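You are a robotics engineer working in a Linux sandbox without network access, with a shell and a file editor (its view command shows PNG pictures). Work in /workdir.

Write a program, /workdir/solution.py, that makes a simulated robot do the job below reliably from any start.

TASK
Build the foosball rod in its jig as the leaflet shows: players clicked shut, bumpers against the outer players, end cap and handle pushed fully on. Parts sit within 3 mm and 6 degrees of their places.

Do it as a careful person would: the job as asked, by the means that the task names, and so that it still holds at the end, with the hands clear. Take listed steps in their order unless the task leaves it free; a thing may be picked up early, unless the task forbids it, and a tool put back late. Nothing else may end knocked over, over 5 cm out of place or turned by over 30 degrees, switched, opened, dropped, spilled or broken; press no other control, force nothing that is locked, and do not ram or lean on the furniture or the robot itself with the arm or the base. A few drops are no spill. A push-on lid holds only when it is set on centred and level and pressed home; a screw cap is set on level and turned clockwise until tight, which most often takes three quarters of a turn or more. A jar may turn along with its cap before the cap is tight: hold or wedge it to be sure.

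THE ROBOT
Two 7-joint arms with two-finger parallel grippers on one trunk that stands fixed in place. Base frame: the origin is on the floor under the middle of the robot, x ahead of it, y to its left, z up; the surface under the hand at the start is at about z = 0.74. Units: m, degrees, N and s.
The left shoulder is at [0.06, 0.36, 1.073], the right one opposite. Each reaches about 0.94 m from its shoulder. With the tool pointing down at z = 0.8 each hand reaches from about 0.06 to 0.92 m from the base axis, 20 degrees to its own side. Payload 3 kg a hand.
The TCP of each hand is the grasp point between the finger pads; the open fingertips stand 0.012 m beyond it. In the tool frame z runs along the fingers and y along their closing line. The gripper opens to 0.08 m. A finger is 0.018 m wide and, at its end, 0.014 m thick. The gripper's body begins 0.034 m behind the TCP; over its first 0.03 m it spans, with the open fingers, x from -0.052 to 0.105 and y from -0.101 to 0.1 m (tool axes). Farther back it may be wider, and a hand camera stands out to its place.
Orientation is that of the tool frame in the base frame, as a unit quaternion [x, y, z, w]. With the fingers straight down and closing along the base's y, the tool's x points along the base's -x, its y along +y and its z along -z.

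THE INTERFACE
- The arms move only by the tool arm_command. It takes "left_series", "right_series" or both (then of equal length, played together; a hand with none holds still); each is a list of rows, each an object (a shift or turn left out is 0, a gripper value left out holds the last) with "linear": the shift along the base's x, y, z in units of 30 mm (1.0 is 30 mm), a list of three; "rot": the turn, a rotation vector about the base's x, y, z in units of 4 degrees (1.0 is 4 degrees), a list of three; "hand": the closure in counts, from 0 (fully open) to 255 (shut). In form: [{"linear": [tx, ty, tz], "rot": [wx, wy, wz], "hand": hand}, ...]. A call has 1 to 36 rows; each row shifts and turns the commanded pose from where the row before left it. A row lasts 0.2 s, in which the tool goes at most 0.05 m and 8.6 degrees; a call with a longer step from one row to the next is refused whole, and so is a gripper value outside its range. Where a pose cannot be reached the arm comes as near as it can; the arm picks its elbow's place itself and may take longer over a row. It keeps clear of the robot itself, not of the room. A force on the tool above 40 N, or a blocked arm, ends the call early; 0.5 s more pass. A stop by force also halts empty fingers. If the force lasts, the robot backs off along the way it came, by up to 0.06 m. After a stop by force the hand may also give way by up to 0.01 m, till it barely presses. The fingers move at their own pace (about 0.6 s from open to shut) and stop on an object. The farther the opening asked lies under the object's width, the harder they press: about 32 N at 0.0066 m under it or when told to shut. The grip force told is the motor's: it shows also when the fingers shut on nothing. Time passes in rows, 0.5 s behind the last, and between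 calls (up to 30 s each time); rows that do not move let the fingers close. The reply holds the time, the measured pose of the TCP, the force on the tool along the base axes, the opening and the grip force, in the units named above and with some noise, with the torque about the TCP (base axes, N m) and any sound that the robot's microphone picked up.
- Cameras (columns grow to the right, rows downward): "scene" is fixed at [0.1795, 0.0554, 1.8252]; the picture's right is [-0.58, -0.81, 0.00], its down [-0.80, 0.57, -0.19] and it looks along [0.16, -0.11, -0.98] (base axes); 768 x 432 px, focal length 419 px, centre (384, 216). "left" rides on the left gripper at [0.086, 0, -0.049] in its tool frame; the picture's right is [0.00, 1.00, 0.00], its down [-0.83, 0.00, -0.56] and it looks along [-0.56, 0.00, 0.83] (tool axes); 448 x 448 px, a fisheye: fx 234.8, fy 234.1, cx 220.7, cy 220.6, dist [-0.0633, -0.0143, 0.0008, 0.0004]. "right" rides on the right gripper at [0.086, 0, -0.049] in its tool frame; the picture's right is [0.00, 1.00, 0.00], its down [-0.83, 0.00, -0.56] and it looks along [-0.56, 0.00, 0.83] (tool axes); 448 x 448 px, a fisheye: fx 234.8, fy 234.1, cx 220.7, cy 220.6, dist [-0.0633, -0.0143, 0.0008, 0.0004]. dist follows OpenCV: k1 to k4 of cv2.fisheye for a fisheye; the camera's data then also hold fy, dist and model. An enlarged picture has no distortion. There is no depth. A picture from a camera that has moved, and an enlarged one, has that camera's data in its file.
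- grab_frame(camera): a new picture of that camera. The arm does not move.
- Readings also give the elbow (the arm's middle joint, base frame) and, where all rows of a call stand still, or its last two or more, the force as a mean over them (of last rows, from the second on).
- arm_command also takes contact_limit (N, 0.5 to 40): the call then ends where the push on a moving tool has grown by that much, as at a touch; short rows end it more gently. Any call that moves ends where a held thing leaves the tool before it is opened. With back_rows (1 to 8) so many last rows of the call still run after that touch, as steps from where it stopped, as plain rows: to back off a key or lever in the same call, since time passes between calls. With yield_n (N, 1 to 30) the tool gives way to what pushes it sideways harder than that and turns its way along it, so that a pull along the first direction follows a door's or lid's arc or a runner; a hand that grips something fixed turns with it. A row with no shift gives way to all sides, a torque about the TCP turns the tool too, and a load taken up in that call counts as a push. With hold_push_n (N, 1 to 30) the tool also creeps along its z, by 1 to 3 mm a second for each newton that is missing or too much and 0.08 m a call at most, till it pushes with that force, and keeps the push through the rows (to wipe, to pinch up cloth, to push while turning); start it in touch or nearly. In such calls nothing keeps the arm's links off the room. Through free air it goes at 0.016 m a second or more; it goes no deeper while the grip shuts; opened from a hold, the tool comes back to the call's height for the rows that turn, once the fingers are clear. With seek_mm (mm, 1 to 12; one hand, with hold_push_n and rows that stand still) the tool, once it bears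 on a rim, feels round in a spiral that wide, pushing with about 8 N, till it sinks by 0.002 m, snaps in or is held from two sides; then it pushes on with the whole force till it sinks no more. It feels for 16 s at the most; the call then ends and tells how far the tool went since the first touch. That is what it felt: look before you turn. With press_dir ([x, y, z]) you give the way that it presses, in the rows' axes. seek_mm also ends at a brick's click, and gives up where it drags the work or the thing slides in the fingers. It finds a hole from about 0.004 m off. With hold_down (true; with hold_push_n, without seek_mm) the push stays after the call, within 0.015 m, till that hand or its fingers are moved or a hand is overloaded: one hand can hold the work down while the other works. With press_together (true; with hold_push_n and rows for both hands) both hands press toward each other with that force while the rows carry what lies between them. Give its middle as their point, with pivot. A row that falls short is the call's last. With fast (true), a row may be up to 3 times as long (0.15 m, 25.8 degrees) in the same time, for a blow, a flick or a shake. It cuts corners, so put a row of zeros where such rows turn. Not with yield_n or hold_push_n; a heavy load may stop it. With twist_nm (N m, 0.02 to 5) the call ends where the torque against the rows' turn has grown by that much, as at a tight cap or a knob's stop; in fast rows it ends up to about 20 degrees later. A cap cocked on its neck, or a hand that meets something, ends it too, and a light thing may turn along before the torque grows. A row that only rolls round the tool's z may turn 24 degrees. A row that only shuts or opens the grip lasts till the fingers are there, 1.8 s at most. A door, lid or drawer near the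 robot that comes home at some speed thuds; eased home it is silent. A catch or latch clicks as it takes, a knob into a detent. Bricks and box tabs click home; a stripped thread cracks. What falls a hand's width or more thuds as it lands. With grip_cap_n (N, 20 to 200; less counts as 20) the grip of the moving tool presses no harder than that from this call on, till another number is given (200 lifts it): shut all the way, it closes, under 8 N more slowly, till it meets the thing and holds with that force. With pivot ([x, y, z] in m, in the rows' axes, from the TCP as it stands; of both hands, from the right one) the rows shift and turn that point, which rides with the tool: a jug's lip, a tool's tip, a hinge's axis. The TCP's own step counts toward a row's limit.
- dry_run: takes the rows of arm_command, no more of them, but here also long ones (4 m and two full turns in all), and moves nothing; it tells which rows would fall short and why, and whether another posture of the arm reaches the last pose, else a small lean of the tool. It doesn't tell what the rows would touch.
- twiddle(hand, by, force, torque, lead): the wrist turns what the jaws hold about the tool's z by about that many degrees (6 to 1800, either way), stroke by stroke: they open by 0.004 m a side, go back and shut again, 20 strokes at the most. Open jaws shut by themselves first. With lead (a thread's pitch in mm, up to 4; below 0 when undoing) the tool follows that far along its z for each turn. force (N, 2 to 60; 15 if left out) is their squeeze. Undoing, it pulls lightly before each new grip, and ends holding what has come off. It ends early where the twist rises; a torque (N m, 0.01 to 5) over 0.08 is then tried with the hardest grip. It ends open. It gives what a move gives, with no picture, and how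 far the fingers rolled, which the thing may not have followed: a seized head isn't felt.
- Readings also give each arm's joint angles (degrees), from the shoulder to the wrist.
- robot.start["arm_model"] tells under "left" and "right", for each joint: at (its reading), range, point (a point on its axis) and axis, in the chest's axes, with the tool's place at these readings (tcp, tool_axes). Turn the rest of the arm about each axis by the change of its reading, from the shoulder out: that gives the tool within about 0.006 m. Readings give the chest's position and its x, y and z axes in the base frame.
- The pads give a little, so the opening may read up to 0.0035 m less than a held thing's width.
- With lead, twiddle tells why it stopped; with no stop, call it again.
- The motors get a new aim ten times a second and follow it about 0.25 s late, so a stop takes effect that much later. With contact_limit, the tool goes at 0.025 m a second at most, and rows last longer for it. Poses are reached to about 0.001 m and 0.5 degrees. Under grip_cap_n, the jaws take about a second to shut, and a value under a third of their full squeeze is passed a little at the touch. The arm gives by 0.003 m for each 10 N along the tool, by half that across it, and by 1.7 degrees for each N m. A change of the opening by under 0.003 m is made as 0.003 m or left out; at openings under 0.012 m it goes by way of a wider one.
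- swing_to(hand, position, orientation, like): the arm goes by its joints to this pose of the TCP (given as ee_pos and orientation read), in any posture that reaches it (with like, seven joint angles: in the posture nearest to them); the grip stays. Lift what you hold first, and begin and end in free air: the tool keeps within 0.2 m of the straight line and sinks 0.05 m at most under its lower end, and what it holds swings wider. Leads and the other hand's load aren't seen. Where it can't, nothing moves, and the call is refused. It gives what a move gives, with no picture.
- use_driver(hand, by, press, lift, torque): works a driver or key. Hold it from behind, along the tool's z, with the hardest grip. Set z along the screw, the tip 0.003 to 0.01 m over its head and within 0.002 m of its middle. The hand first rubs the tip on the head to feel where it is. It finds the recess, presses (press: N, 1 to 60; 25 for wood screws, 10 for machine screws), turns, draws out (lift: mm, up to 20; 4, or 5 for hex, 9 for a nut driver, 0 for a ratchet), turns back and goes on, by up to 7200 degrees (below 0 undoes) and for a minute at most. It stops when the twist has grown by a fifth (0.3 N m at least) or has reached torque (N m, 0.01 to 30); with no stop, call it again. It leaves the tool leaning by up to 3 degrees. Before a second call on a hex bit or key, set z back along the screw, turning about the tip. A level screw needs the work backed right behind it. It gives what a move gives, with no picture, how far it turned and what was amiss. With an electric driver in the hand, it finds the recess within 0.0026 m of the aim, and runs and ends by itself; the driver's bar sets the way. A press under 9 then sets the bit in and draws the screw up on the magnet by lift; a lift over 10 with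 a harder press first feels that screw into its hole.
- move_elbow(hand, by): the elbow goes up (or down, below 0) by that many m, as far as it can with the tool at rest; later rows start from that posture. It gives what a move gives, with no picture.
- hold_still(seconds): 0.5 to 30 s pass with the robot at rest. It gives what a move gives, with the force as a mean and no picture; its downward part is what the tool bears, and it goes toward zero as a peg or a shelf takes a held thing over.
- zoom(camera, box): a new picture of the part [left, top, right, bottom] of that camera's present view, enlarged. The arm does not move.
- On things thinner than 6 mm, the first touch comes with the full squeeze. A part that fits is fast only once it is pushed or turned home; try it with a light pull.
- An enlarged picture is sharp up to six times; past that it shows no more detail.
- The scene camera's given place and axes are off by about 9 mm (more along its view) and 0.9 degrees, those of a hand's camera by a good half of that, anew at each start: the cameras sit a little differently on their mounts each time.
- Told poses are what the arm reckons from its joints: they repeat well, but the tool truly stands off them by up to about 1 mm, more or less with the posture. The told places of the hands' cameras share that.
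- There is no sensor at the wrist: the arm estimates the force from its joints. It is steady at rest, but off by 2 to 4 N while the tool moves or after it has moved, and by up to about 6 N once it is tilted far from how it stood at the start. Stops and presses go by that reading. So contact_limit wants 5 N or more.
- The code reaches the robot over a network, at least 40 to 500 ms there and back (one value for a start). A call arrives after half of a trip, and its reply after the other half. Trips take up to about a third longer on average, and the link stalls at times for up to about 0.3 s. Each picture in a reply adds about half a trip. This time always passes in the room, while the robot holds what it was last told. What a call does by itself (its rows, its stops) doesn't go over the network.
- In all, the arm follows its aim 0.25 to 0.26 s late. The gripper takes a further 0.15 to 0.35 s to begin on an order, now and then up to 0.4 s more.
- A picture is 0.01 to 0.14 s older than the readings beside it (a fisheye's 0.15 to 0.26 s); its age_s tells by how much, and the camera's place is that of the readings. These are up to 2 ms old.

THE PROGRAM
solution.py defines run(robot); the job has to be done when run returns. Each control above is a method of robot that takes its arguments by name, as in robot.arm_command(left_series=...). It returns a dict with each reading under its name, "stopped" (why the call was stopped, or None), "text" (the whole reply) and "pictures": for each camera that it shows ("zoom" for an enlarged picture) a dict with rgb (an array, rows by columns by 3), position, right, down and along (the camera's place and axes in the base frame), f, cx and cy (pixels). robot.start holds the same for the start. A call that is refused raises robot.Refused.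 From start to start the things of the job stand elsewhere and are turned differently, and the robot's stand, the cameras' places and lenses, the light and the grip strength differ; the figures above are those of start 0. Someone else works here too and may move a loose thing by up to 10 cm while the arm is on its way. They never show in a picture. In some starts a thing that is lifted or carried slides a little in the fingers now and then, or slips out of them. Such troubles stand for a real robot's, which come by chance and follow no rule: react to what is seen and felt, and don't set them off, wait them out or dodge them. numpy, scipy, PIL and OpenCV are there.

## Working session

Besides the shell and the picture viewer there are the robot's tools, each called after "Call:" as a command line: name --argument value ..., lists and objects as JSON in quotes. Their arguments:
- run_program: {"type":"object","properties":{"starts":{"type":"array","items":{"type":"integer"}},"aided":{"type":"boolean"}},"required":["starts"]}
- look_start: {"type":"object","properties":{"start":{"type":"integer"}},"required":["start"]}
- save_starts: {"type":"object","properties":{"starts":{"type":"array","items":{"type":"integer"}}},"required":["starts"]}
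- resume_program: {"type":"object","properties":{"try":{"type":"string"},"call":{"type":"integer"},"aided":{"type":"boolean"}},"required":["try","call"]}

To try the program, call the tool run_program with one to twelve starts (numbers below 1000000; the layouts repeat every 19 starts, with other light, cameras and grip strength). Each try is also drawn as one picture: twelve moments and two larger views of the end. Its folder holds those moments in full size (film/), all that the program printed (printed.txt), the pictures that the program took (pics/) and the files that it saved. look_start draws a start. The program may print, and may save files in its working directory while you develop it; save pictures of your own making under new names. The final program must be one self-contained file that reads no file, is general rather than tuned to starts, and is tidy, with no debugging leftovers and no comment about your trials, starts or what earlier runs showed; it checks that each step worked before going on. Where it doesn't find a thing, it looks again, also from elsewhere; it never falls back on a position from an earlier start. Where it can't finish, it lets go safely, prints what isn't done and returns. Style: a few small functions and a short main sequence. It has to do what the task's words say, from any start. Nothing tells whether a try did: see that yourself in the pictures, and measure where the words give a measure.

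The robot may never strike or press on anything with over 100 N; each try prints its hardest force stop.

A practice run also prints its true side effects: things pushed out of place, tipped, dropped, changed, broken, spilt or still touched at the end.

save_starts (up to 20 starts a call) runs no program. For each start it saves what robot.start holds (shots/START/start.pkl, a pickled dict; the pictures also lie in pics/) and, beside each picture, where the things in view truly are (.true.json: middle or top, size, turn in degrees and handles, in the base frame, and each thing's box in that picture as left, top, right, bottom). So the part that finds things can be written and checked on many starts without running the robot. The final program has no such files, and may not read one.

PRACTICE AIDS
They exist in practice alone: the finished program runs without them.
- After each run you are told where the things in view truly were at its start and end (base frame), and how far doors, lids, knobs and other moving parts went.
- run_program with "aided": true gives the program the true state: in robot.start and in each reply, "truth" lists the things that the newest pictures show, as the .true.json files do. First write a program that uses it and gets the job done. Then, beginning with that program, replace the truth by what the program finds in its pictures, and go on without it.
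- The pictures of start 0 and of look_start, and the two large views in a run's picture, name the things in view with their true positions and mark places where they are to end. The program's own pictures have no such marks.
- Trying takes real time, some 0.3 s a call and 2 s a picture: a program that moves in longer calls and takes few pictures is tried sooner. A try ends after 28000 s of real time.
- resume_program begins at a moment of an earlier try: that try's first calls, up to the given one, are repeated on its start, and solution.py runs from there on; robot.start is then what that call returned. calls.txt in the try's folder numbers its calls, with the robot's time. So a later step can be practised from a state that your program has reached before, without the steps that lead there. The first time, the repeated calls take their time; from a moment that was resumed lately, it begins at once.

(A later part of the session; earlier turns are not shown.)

View /workdir/pics/m.png

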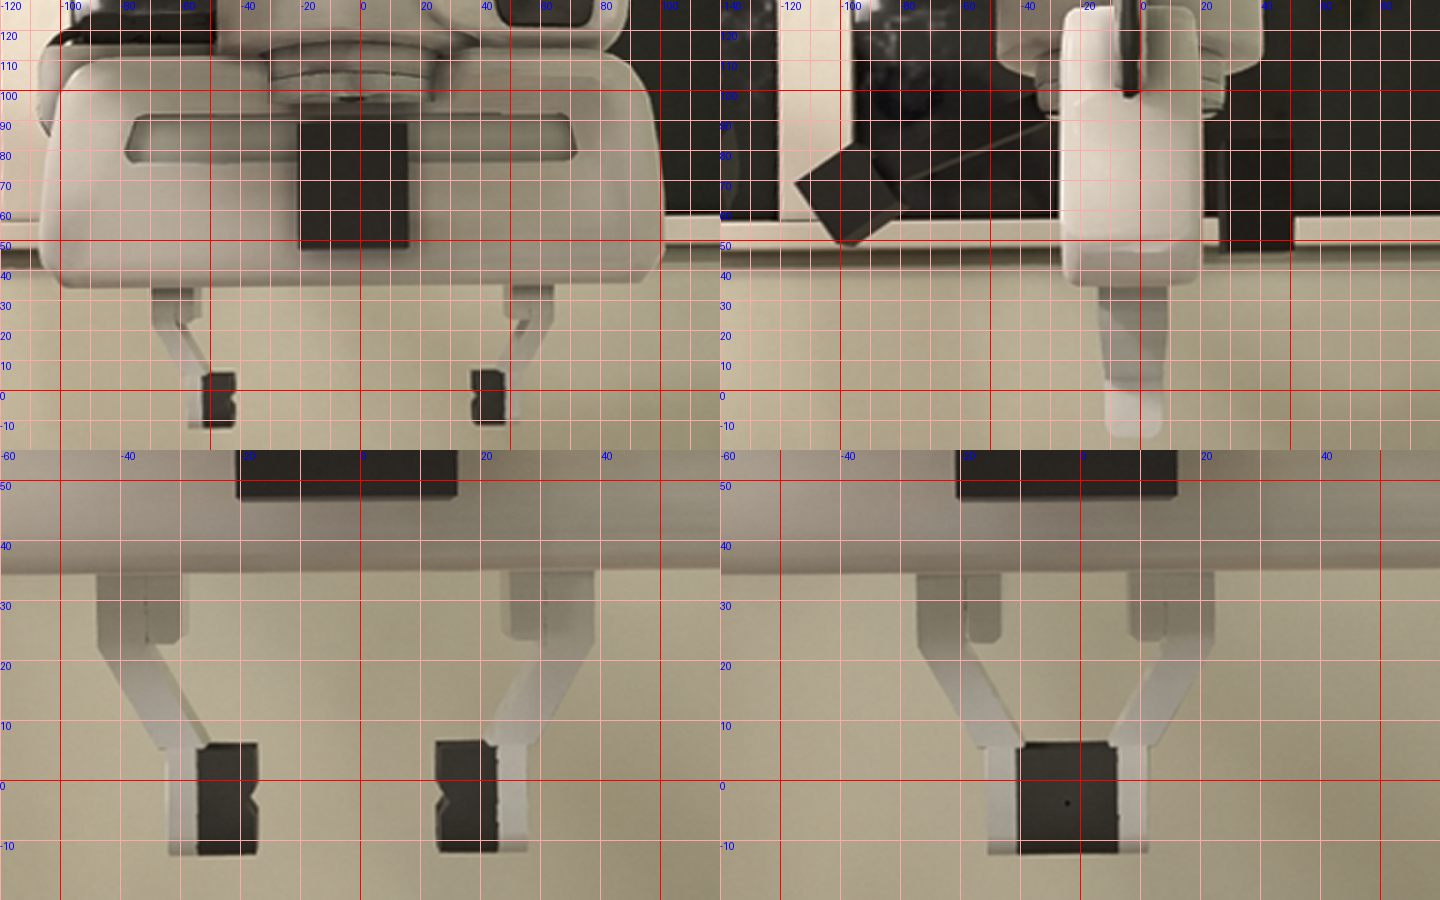

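```bash
cd /workdir && ls . dev runs && cat dev/vis.py
```

```text
.:
dev
pics
runs
shots
solution.py
start0
tab.py

dev:
base0.py
cal0.pkl
cal0.py
col.py
dbg.py
hand.py
jigfit.py
jigs.pkl
lay.py
meas.py
meas2.py
mont.py
off.py
vis.py

runs:
001_start0
003_start0
004_start0
005_start0
006_start0
007_start0
import cv2
import numpy as np
from scipy.optimize import least_squares
from scipy.spatial import ConvexHull
from scipy.spatial.transform import Rotation

MM = 0.001
TABLE = 0.74


def pose(x=0.0, y=0.0, z=0.0, yaw=0.0, pitch=0.0, roll=0.0):
    """A 4 x 4 frame from a place in metres and turns in degrees."""
    frame = np.eye(4)
    frame[:3, :3] = Rotation.from_euler("ZYX", [yaw, pitch, roll], degrees=True).as_matrix()
    frame[:3, 3] = x, y, z
    return frame


def nudge(vector):
    """The frame of a small shift and rotation vector."""
    frame = np.eye(4)
    frame[:3, :3] = Rotation.from_rotvec(vector[3:]).as_matrix()
    frame[:3, 3] = vector[:3]
    return frame


def apply(frame, points):
    return np.asarray(points, float) @ frame[:3, :3].T + frame[:3, 3]


inv = np.linalg.inv


def slab(outline, low, high):
    """Corners of a prism whose outline is given as (x, half width) pairs, in mm."""
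    return np.array([(x, s * w, z) for x, w in outline for s in (-1, 1) for z in (low, high)], float)


def turned(profile, order=(0, 1, 2)):
    """Points of a body of revolution given as (place along the axis, radius) pairs, in mm."""
    angles = np.linspace(0, 2 * np.pi, 20, endpoint=False)
    return np.array([(x, r * np.cos(a), r * np.sin(a)) for x, r in profile for a in angles])[:, order]


class Shape:
    """A thing made of coloured convex solids."""

    def __init__(self, *solids, step=1.5, plain=()):
        self.solids, self.step, self.plain = solids, step * MM, plain
        self.colours = np.array([colour for colour, _ in solids] + [""])
        self.planes, edges = [], []
        for index, (_, points) in enumerate(solids):
            hull = ConvexHull(points * MM)
            self.planes.append(np.unique(hull.equations.round(7), axis=0))
            for face, corners in enumerate(hull.simplices):
                for k, other in enumerate(hull.neighbors[face]):
                    if other > face:
                        a, b = hull.points[np.delete(corners, k)]
                        edges.append([index, *a, *b, *hull.equations[face], *hull.equations[other]])
        self.edges = np.array(edges)

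    def cast(self, origins, rays):
        """Which solid each ray meets first (-1 for none), and after how many ray lengths."""
        which, depth = np.full(len(rays), -1), np.full(len(rays), np.inf)
        for index, planes in enumerate(self.planes):
            slope = rays @ planes[:, :3].T + 1e-12
            reach = -(origins @ planes[:, :3].T + planes[:, 3]) / slope
            enter = np.where(slope < 0, reach, 0).max(axis=1)
            hit = (enter < np.where(slope > 0, reach, np.inf).min(axis=1)) & (enter < depth)
            which[hit], depth[hit] = index, enter[hit]
        return which, depth

    def outline(self, eye, step):
        """Points on the colour borders seen from the eye, their outward directions and both colours."""
        facing = [self.edges[:, k:k + 4] @ np.append(eye, 1) > 0 for k in (7, 11)]
        edges = self.edges[facing[0] != facing[1]]
        counts = np.ceil(np.linalg.norm(edges[:, 4:7] - edges[:, 1:4], axis=1) / step).astype(int)
        edges = np.repeat(edges, counts, axis=0)
        along = edges[:, 4:7] - edges[:, 1:4]
        points = edges[:, 1:4] + along * np.concatenate([(np.arange(n) + 0.5) / n for n in counts])[:, None]
        out = np.cross(along, points - eye)
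        out *= (np.sign((out * (edges[:, 7:10] + edges[:, 11:14])).sum(axis=1)) / np.linalg.norm(out, axis=1))[:, None]
        inner, _ = self.cast(eye, points - 0.2 * MM * out - eye)
        outer, depth = self.cast(eye, points + 0.6 * MM * out - eye)
        inside, outside = self.colours[edges[:, 0].astype(int)], self.colours[outer]
        keep = (self.colours[inner] == inside) & (inside != outside) & (depth > 0.98)
        return points[keep], out[keep], inside[keep], outside[keep]


def ramp(values, zero, one):
    return np.clip((values - zero) / (one - zero), 0, 1)


def colour_maps(rgb):
    """How much each pixel looks like each colour, judged against the grey of the table."""
    logs = np.log(cv2.GaussianBlur(rgb, (0, 0), 0.7) + 4)
    warm, golden = logs[..., 0] - logs[..., 1], logs[..., 1] - logs[..., 2]
    for _ in range(3):
        tint = np.hypot(warm, golden) + (logs[..., 1] < np.log(60))
        grey = tint <= max(0.22, np.percentile(tint, 1))
        warm, golden = warm - np.median(warm[grey]), golden - np.median(golden[grey])
    bright = np.exp(logs.max(axis=2) - np.median(logs.max(axis=2)[grey]))
    wood = ramp(warm, 0.06, 0.18) * ramp(golden, 0.1, 0.26)
    return {
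        "green": ramp(-warm, 0.2, 0.6),
        "wood": wood,
        "nest": wood,
        "stripe": ramp(golden + 0.6 * warm, 0.15, 0.5) * ramp(warm, -0.5, -0.2),
        "yellow": ramp(golden - 1.5 * warm, 0.15, 0.4) * ramp(warm, 0.0, 0.1) * ramp(bright, 0.6, 0.9),
        "red": ramp(warm - golden, -0.05, 0.1) * ramp(warm, 0.2, 0.35),
        "black": ramp(bright, 0.7, 0.45) * ramp(np.hypot(warm, golden), 0.45, 0.25),
    }


def sample(image, spots):
    spots = spots.astype(np.float32)
    return cv2.remap(image, spots[..., 0], spots[..., 1], cv2.INTER_LINEAR)


class View:
    """A picture of a hand camera, with the camera's frame."""

    def __init__(self, picture, mount):
        self.lens = picture
        self.rgb = picture["rgb"].astype(np.float32)
        self.maps = colour_maps(self.rgb)
        rows, columns = np.indices(self.rgb.shape[:2])
        self.clear = (np.hypot(columns - picture["cx"], rows - picture["cy"]) < 215).astype(np.float32)
        axes = np.column_stack([picture["right"], picture["down"], picture["along"]])
        self.frame = nudge([*picture["position"], *Rotation.from_matrix(axes).as_rotvec()]) @ mount

    def project(self, points):
        """Pixels of points given in the camera's frame."""
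        lens = self.lens
        if "dist" not in lens: return points[..., :2] / points[..., 2:] * lens["f"] + [lens["cx"] - .5, lens["cy"] - .5]
        off_axis = np.hypot(points[..., 0], points[..., 1]) + 1e-12
        angle = np.minimum(np.arctan2(off_axis, points[..., 2]), 1.5)
        radius = angle * np.polyval([*lens["dist"][::-1], 1], angle ** 2)
        return points[..., :2] * (radius / off_axis)[..., None] * [lens["f"], lens["fy"]] + [lens["cx"] - 0.5, lens["cy"] - 0.5]

    def borders(self, shape, placed, reach):
        """Where the colour borders of a shape, placed in the camera's frame, show within reach (m) of their places."""
        points, out, inside, outside = shape.outline(inv(placed)[:3, 3], shape.step)
        spots = self.project(apply(placed, points))
        seen = np.linalg.norm(spots - [self.lens["cx"], self.lens["cy"]], axis=1) < (215 if "dist" in self.lens else 1e9)
        seen &= (spots.min(1) > 3) & (spots.max(1) < 444)
        if not seen.any():
            return np.zeros((0, 3)), np.zeros((0, 2)), np.zeros((0, 2)), np.zeros(0)
        points, out, inside, outside, spots = (a[seen] for a in (points, out, inside, outside, spots))
        normals = self.project(apply(placed, points + MM * out)) - spots
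        scale = np.linalg.norm(normals, axis=1, keepdims=True)
        normals /= scale
        span = np.maximum(reach / MM * scale, 1.5)
        offsets = np.arange(-np.ceil(span.max()) - 2.5, np.ceil(span.max()) + 3, 0.5)
        lines = spots[:, None] + offsets[:, None] * normals[:, None]
        rgb = sample(self.rgb, lines)
        slope = np.linalg.norm(rgb[:, 5:-3] - rgb[:, 3:-5], axis=2)
        change = np.zeros_like(slope)
        for colour, image in self.maps.items():
            side = (inside == colour).astype(float) - (outside == colour)
            if side.any():
                amount = sample(image, lines)
                change += side[:, None] * (amount[:, :-8] - amount[:, 8:])
        plain = np.isin(inside, shape.plain)
        change[plain] = np.maximum(change[plain], 0.3)
        offsets = offsets[4:-4]
        score = slope * np.clip(change, 0, 0.6) * np.exp(-0.7 * (offsets / span) ** 2) * (abs(offsets) <= span)
        rows, best = np.arange(len(points)), score.argmax(axis=1).clip(1, len(offsets) - 2)
        before, peak, after = (slope[rows, best + k] for k in (-1, 0, 1))
        shift = np.clip((after - before) / np.maximum(2 * (2 * peak - before - after), 1e-3), -1, 1)
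        spots = spots + (offsets[best] + 0.5 * shift)[:, None] * normals
        return points, normals, spots, ramp(score[rows, best], 1.0, 8.0)


def refine(shape, frame, views, slack, mount_slack=(0,) * 6, reaches=(5, 3, 2, 1.2, 0.8)):
    """Fit a shape's frame to the views, by the given slack (mm, degrees) along and about its axes.

    Returns the frame, the share of its borders that the views confirm, and the correction of the camera's mount.
    """
    scale = np.concatenate([slack, mount_slack]) * np.tile([MM] * 3 + [np.radians(1)] * 3, 2)
    state = np.zeros(12)

    def placed(view, state):
        return inv(view.frame @ nudge(state[6:] * scale[6:])) @ frame @ nudge(state[:6] * scale[:6])

    def errors(state):
        return np.concatenate([((view.project(apply(placed(view, state), points)) - spots) * normals).sum(axis=1)
                               for view, (points, normals, spots, _) in zip(views, found)])

    for reach in reaches:
        found = [view.borders(shape, placed(view, state), reach * MM) for view in views]
        trust = np.concatenate([f[3] for f in found])
        base = errors(state)
        slopes = np.column_stack([(errors(state + 1e-3 * e) - base) / 1e-3 if s else 0 * base
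                                  for e, s in zip(np.eye(12), scale)])
        step = np.zeros(12)
        for width in np.geomspace(3 * reach, 0.5 * reach + 0.2, 6):
            weights = trust / (1 + ((base + slopes @ step) / width) ** 2) ** 2 * 0.5
            step = np.linalg.solve(slopes.T * weights @ slopes + np.eye(12), -slopes.T * weights @ base - state)
        state += step
    share = (trust * (abs(errors(state)) < 1.2)).sum() / max(len(trust), 20)
    return frame @ nudge(state[:6] * scale[:6]), share, nudge(state[6:] * scale[6:])


def player(*extras):
    """A player half, with its origin under the groove's middle and its head towards +x."""
    return Shape(
        ("black", slab([(-64, 11), (-51, 11)], 0, 11)),
        ("green", slab([(-51, 7), (-29, 9)], 0, 11)),
        ("white", slab([(-29, 11), (-12, 13)], 0, 11)),
        *extras)


def head(*profile):
    return "green", turned(profile, (1, 2, 0)) + [31, 0, 0]


PITCH, FLOOR, HALF, TIP = 130 * MM, 30 * MM, 11 * MM, 342 * MM
NESTS = [pose(0, k * PITCH, FLOOR) for k in (1, 0, -1)]
CHEST = [(-12, 15), (17, 15), (22, 10)]
BACK = player(("green", slab([(-12, 15), (-6, 15)], 0, 11)), ("green", slab([(-6, 15), (6, 15)], 0, 5)),
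              ("green", slab([(6, 15), (17, 15), (22, 10)], 0, 11)), ("green", slab([(22, 5), (25, 5)], 0, 11)),
              head((0, 9), (11, 9)))
FRONT = player(("green", slab(CHEST, 0, 11)), ("green", slab([(22, 5), (25, 5)], 0, 11)), head((0, 9), (7, 9), (11, 5)),
               *[("stripe", slab([(-10.5, 2.2), (19.5, 2.2)], 11, 11.1) + [0, y, 0]) for y in (-8, 0, 8)])
JIG = Shape(("wood", slab([(-75.5, 174.5), (51.5, 174.5)], 0, 13.7)),
            *[(colour, slab(outline, low, high) + [0, y, 0]) for y in (-130, 0, 130) for colour, outline, low, high in (
                ("wood", [(-69.5, 16.4), (-50, 16.4)], 13.7, 35.6), ("wood", [(-50, 14), (27, 14)], 13.7, 29.9),
                ("nest", [(-48, 14), (22, 14)], 29.9, 30), ("wood", [(27, 14.4), (45.5, 14.4)], 13.7, 35.6))],
            step=2.5, plain=("nest",))
BUMPER = Shape(("black", turned([(-11, 9.5), (-9, 12), (9, 12), (11, 9.5)])))
CAP = Shape(("yellow", turned([(-12, 7), (-9, 10.5), (11, 10.5), (12, 9.5)])))
HANDLE = Shape(("red", turned([(-47.5, 9.5), (-45, 13), (-39, 15), (10, 15), (33, 14)])),
               ("red", turned([(33, 14), (41, 15), (46, 15), (47.5, 13.5)])))
ROD = Shape(("steel", turned([(-289.5, 6), (340, 6), (342, 4.8)], (1, 0, 2))),
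            ("black", turned([(-339.5, 6.05), (-289.5, 6.05)], (1, 0, 2))),
            ("steel", turned([(-342, 4.8), (-339.5, 6)], (1, 0, 2))),
            *[("steel", turned([(s * 16, 6), (s * 18, 8.5), (s * 21.5, 8.5)], (1, 0, 2))) for s in (-1, 1)],
            step=2, plain=("steel",))


def search(shape, view, height, yaws, grid=3 * MM):
    """Frames, best first, at which a shape lying on the table matches the colours of a view."""
    corners = np.vstack([points for _, points in shape.solids]) * MM
    low, high = corners.min(axis=0), corners.max(axis=0)
    pitch = np.sqrt(np.prod(high[:2] - low[:2] + 4 * grid) / 200)
    probes = np.mgrid[low[0] - 2 * grid:high[0] + 2 * grid:pitch, low[1] - 2 * grid:high[1] + 2 * grid:pitch].reshape(2, -1).T
    labels = shape.colours[shape.cast(np.insert(probes, 2, 1, axis=1), np.tile([0, 0, -1], (len(probes), 1)))[0]]
    labels = np.where(labels == "nest", "wood", labels)
    colours = [c for c in view.maps if c in labels and c != "stripe"]
    plane = np.moveaxis(np.mgrid[-0.1:1.3:grid, -1.1:0.9:grid, height:height + 1:1][..., 0], 0, -1)
    pixels = view.project(apply(inv(view.frame), plane))
    maps = {c: sample(view.maps[c] * view.clear, pixels) for c in colours}
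    middle = probes[labels == colours[0]]
    anchor = middle[np.linalg.norm(middle - middle.mean(axis=0), axis=1).argmin()]
    on_table = (abs(plane[..., 0] - 0.55) < 0.35) & (abs(plane[..., 1] + 0.1) < 0.72)
    cells = np.argwhere((maps[colours[0]] > 0.4) & on_table)
    scores = np.zeros((len(yaws), len(cells)))
    for row, yaw in zip(scores, yaws):
        at = cells[:, None] + np.rint((probes - anchor) @ pose(yaw=yaw)[:2, :2].T / grid).astype(int)
        for c in colours:
            values = maps[c][at[..., 0].clip(0, len(plane) - 1), at[..., 1].clip(0, plane.shape[1] - 1)]
            row += (values[:, labels == c].mean(axis=1) - values[:, labels == ""].mean(axis=1)) / len(colours)
    found = []
    while len(cells) and scores.max() > 0.3 and len(found) < 10:
        turn, cell = np.unravel_index(scores.argmax(), scores.shape)
        x, y, _ = plane[tuple(cells[cell])]
        found.append((pose(x, y, TABLE - low[2], yaws[turn]) @ pose(*-anchor), scores.max()))
        scores[:, np.linalg.norm(cells - cells[cell], axis=1) * grid < 0.4 * max(high - low)] = 0
    return found
```

```bash
cd /workdir && cat dev/base0.py dev/dbg.py tab.py dev/mont.py dev/jigfit.py
```

```text
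import numpy as np, cv2, pickle
from scipy.spatial.transform import Rotation as Rot
DOWN = Rot.from_quat([0,1,0,0])
def down(yaw=0, pitch=0, roll=0):
    return Rot.from_euler('z',yaw,degrees=True)*Rot.from_euler('y',pitch,degrees=True)*Rot.from_euler('x',roll,degrees=True)*DOWN
class Bot:
    def __init__(s,robot):
        s.r=robot; s.last=robot.start
    def pos(s,h): return np.array(s.last[h+'_ee_pos'])
    def rot(s,h): return Rot.from_quat(s.last[h+'_orientation'])
    def force(s,h): return np.array(s.last[h+'_contact_force'])
    def show(s,h,tag=''):
        r=s.last
        e=(s.rot(h)*DOWN.inv()).as_euler('xyz',degrees=True)
        print(tag,'t=%.1f'%r['time'],h,r[h+'_ee_pos'],np.round(e,2),'F',r[h+'_contact_force'],'T',r[h+'_ft_torque'],'w',r[h+'_gripper_width'],r[h+'_grip_force'],'stop',r['stopped'],list(r.get('pictures',{})), [l for l in r['text'].split('\n') if not l.startswith(('left_','right_','chest','time'))])
    def rows(s,p0,r0,p,r,step=0.04,astep=8,hand=None):
        d=np.array(p)-p0; w=np.degrees((r*r0.inv()).as_rotvec())
        n=int(max(1,np.ceil(np.linalg.norm(d)/step),np.ceil(np.linalg.norm(w)/astep)))
        rows=[{'linear':(d/n/0.03).tolist(),'rot':(w/n/4).tolist()} for _ in range(n)]
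        if hand is not None:
            for x in rows: x['hand']=hand
        return rows
    def go(s,h,p=None,r=None,step=0.04,hand=None,**kw):
        p0,r0=s.pos(h),s.rot(h)
        rows=s.rows(p0,r0,p0 if p is None else p,r0 if r is None else r,step,hand=hand)
        for i in range(0,len(rows),36):
            s.last=s.r.arm_command(**{h+'_series':rows[i:i+36]},**kw)
            if s.last['stopped']: break
        return s.last
    def grip(s,h,w,**kw):
        s.last=s.r.arm_command(**{h+'_series':[{'hand':float(np.clip(255*(1-w/0.08),0,255))}]},**kw)
    def zoom_at(s,cam,P,half):
        pic=s.r.grab_frame(camera=cam)['pictures'][cam] if False else None
        h=cam
        R=s.rot(h); c=s.pos(h)+R.apply([0.086,0,-0.049])
        ax=np.array([R.apply([0,1,0]),R.apply([-.827,0,-.562]),R.apply([-.562,0,.827])])
        v=ax@(np.array(P)-c); th=np.arctan2(np.hypot(v[0],v[1]),v[2])
        td=th*(1-0.0633*th**2-0.0143*th**4+0.0008*th**6+0.0004*th**8)
        u=np.array([220.7,220.6])+234.5*td*v[:2]/np.hypot(v[0],v[1])
        box=[int(u[0]-half),int(u[1]-half),int(u[0]+half),int(u[1]+half)]
        box=[int(np.clip(b,0,448)) for b in box]
        r=s.r.zoom(camera=cam,box=box); p=r['pictures']['zoom']
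        print('zoom',box,{k:v for k,v in p.items() if k!='rgb'},r['text'][-80:])
        return p
import numpy as np, cv2, json, glob, pickle
from PIL import Image
def load(path):
    d=json.load(open(path.replace('.png','.json'))); d['rgb']=np.array(Image.open(path).convert('RGB')); return d
def overlay(S,v,items,sc=2,reach=1.0,crop=False):
    im=cv2.resize(v.lens['rgb'],None,fx=sc,fy=sc,interpolation=cv2.INTER_CUBIC); U=[]
    for shape,T in items:
        pl=S.inv(v.frame)@T
        p,n,s,t=v.borders(shape,pl,reach*S.MM)[:4]
        u=v.project(S.apply(pl,p)); e=abs(((u-s)*n).sum(1)); U.append(u)
        for uu,tt,ee in zip(u,t,e):
            cv2.circle(im,tuple(np.round(((uu+.5)*sc-.5)*16).astype(int)),10,(0,0,255) if tt>.4 and ee<1.2 else (255,0,0),-1,cv2.LINE_AA,4)
    if crop:
        U=np.vstack(U); c=(U.min(0)+U.max(0))/2*sc; h=(np.ptp(U,axis=0).max()/2+12)*sc
        im=cv2.resize(cv2.getRectSubPix(im,(int(2*h),int(2*h)),tuple(c)),(crop,crop),interpolation=cv2.INTER_AREA)
    return im
def save(ims,cols,path='/workdir/pics/m.png'):
    h=max(i.shape[0] for i in ims); w=max(i.shape[1] for i in ims)
    W=np.zeros((h*((len(ims)+cols-1)//cols),w*cols,3),np.uint8)
    for k,i in enumerate(ims): W[k//cols*h:k//cols*h+i.shape[0],k%cols*w:k%cols*w+i.shape[1]]=i
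    Image.fromarray(W).save(path)
def six(T):
    from scipy.spatial.transform import Rotation
    return np.round(np.r_[T[:3,3]*1000,Rotation.from_matrix(T[:3,:3]).as_euler('ZYX',degrees=True)],2)
np.set_printoptions(suppress=True,linewidth=160)
import json,pickle,numpy as np
def truth(i):
    seen={}
    for c in ['scene','left','right']:
        for t in json.load(open(f'shots/{i}/pics/000_{c}.true.json'))['things']:
            seen[(t['name'],tuple(t['centre']))]=t
    return list(seen.values())
if __name__=='__main__':
  for i in range(19):
    s=pickle.load(open(f'shots/{i}/start.pkl','rb'))
    print(i,'L',s['left_ee_pos'],'R',s['right_ee_pos'],'cam',s['pictures']['scene']['position'],s['pictures']['scene']['f'])
    T=truth(i)
    for n in ['player back','striped player front','steel rod','rubber bumper','end cap','rod handle','short parts rest','long parts rest','leaflet']:
        print('   ',n[:14].ljust(14),' | '.join('%.3f %.3f %.3f %4d'%(*t['centre'],t['yaw']) for t in T if t['name']==n))
    print('   other',set(t['name'] for t in T)-set(['player back','striped player front','steel rod','rubber bumper','end cap','rod handle','short parts rest','long parts rest','leaflet','rod rest']))
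import sys
from PIL import Image, ImageDraw
# usage: mont.py out cols [rot180] files...
out=sys.argv[1]; cols=int(sys.argv[2]); fs=sys.argv[3:]
rot=False; sc=1
while fs[0].startswith('-'):
    if fs[0]=='-r': rot=True
    else: sc=float(fs[0][1:])
    fs=fs[1:]
ims=[Image.open(f).convert('RGB') for f in fs]
if rot: ims=[i.rotate(180) for i in ims]
if sc!=1: ims=[i.resize((int(i.width*sc),int(i.height*sc)),Image.LANCZOS) for i in ims]
w=max(i.width for i in ims); h=max(i.height for i in ims)
rows=(len(ims)+cols-1)//cols
W=Image.new('RGB',(w*cols,h*rows)); d=ImageDraw.Draw(W)
for k,i in enumerate(ims):
    W.paste(i,((k%cols)*w,(k//cols)*h)); d.text(((k%cols)*w+3,(k//cols)*h+3),fs[k].split('/')[-1],fill=(255,0,255))
W.save(out)
from dbg import *
from vis import *
import vis as S
from scipy.spatial import cKDTree
P='/workdir/runs/006_start0/pics/'
d=dict(L=348,W=126,H=15,S=130,F=31,x0=-58,x1=-37,x2=32,x3=57.5,wf=16.4,wb=14,wh=14.4,hw=5.5,u0=0,xh=39)
def jig(d):
    s=[('wood',slab([(d['u0']-d['W']/2,d['L']/2),(d['u0']+d['W']/2,d['L']/2)],0,d['H']))]
    for k in (-1,0,1):
        o=np.array([0,k*d['S'],0])
        s+=[('wood',slab([(-d['x3'],d['wf']),(-38,d['wf'])],d['H'],d['F']+d['hw'])+o),
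            ('wood',slab([(-38,d['wb']),(39,d['wb'])],d['H'],d['F']-.1)+o),
            ('nest',slab([(-36,d['wb']),(34,d['wb'])],d['F']-.1,d['F'])+o),
            ('wood',slab([(39,d['wh']),(d['x3'],d['wh'])],d['H'],d['F']+d['hw'])+o)]
    return Shape(*s,step=2,plain=('nest',))
FS={'right':[f for f in sorted(glob.glob(P+'*.png')) if 4<int(f.split('/')[-1][:3])<49],'left':[f for f in sorted(glob.glob(P+'*.png')) if 83<int(f.split('/')[-1][:3])<108]}
T={h:pose(0.498,-0.150,0.74,-0.4) for h in FS}
views={h:[View(load(f),np.eye(4)) for f in FS[h]] for h in FS}
M={h:np.eye(4) for h in FS}
keys='L W H S F x3 wb hw u0'.split()
for it in range(14):
    sh=jig(d); rows=[];rhs=[];W=[]
    for hi,h in enumerate(FS):
        T[h],q,m=refine(sh,T[h],views[h],[20,20,3,.01,.01,3],[5,5,5,.6,.6,.6],reaches=(8,5,3,2,1.2,1) if it==0 else (2,1.2,1))
        for v in views[h]: v.frame=v.frame@m
        M[h]=M[h]@m
        if it>11:print(h,six(T[h]),round(q,2),six(M[h]))
        alt={k:jig({**d,k:d[k]+.3}) for k in keys}
        for v in views[h]:
            pl=inv(v.frame)@T[h]
            p,n,s,t=v.borders(sh,pl,(2 if it<4 else 1.2)*MM); u=v.project(apply(pl,p)); e=((u-s)*n).sum(1)
            J=np.zeros((len(p),len(keys)+24))
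            for j,k in enumerate(keys):
                p2=alt[k].outline(inv(pl)[:3,3],sh.step)[0]; i=cKDTree(p2).query(p)[1]
                J[:,j]=np.clip(((v.project(apply(pl,p2[i]))-u)*n).sum(1),-.45*v.lens['f']/150,.45*v.lens['f']/150)/.3
            for j in range(12):
                x=np.zeros(12); x[j]=1e-5
                if j in(3,4): continue
                J[:,len(keys)+12*hi+j]=((v.project(apply(inv(nudge(x[6:]))@pl@nudge(x[:6]),p))-u)*n).sum(1)/1e-2
            rows.append(J);rhs.append(e);W.append(t/(1+(e/1.)**2)**2)
    J=np.vstack(rows);e=np.concatenate(rhs);W=np.concatenate(W)
    x=np.linalg.solve(J.T*W@J+np.eye(J.shape[1])*1,-J.T*W@e)
    for j,k in enumerate(keys): d[k]=round(float(d[k]+x[j]),2)
    if it%3==1:print(d)
pickle.dump((T,M,d),open('cal0.pkl','wb'))

for h in FS:
    for f,v in zip(FS[h],views[h]):
        if 'zoom' in f and int(f[-12:-9]) not in (36,40,43,47): continue
        t,q,_=refine(jig(d),T[h],[v],[5,5,5,1,1,1],reaches=(2,1.2,1))
        print(f[-13:],six(inv(T[h])@t),round(q,2))
```

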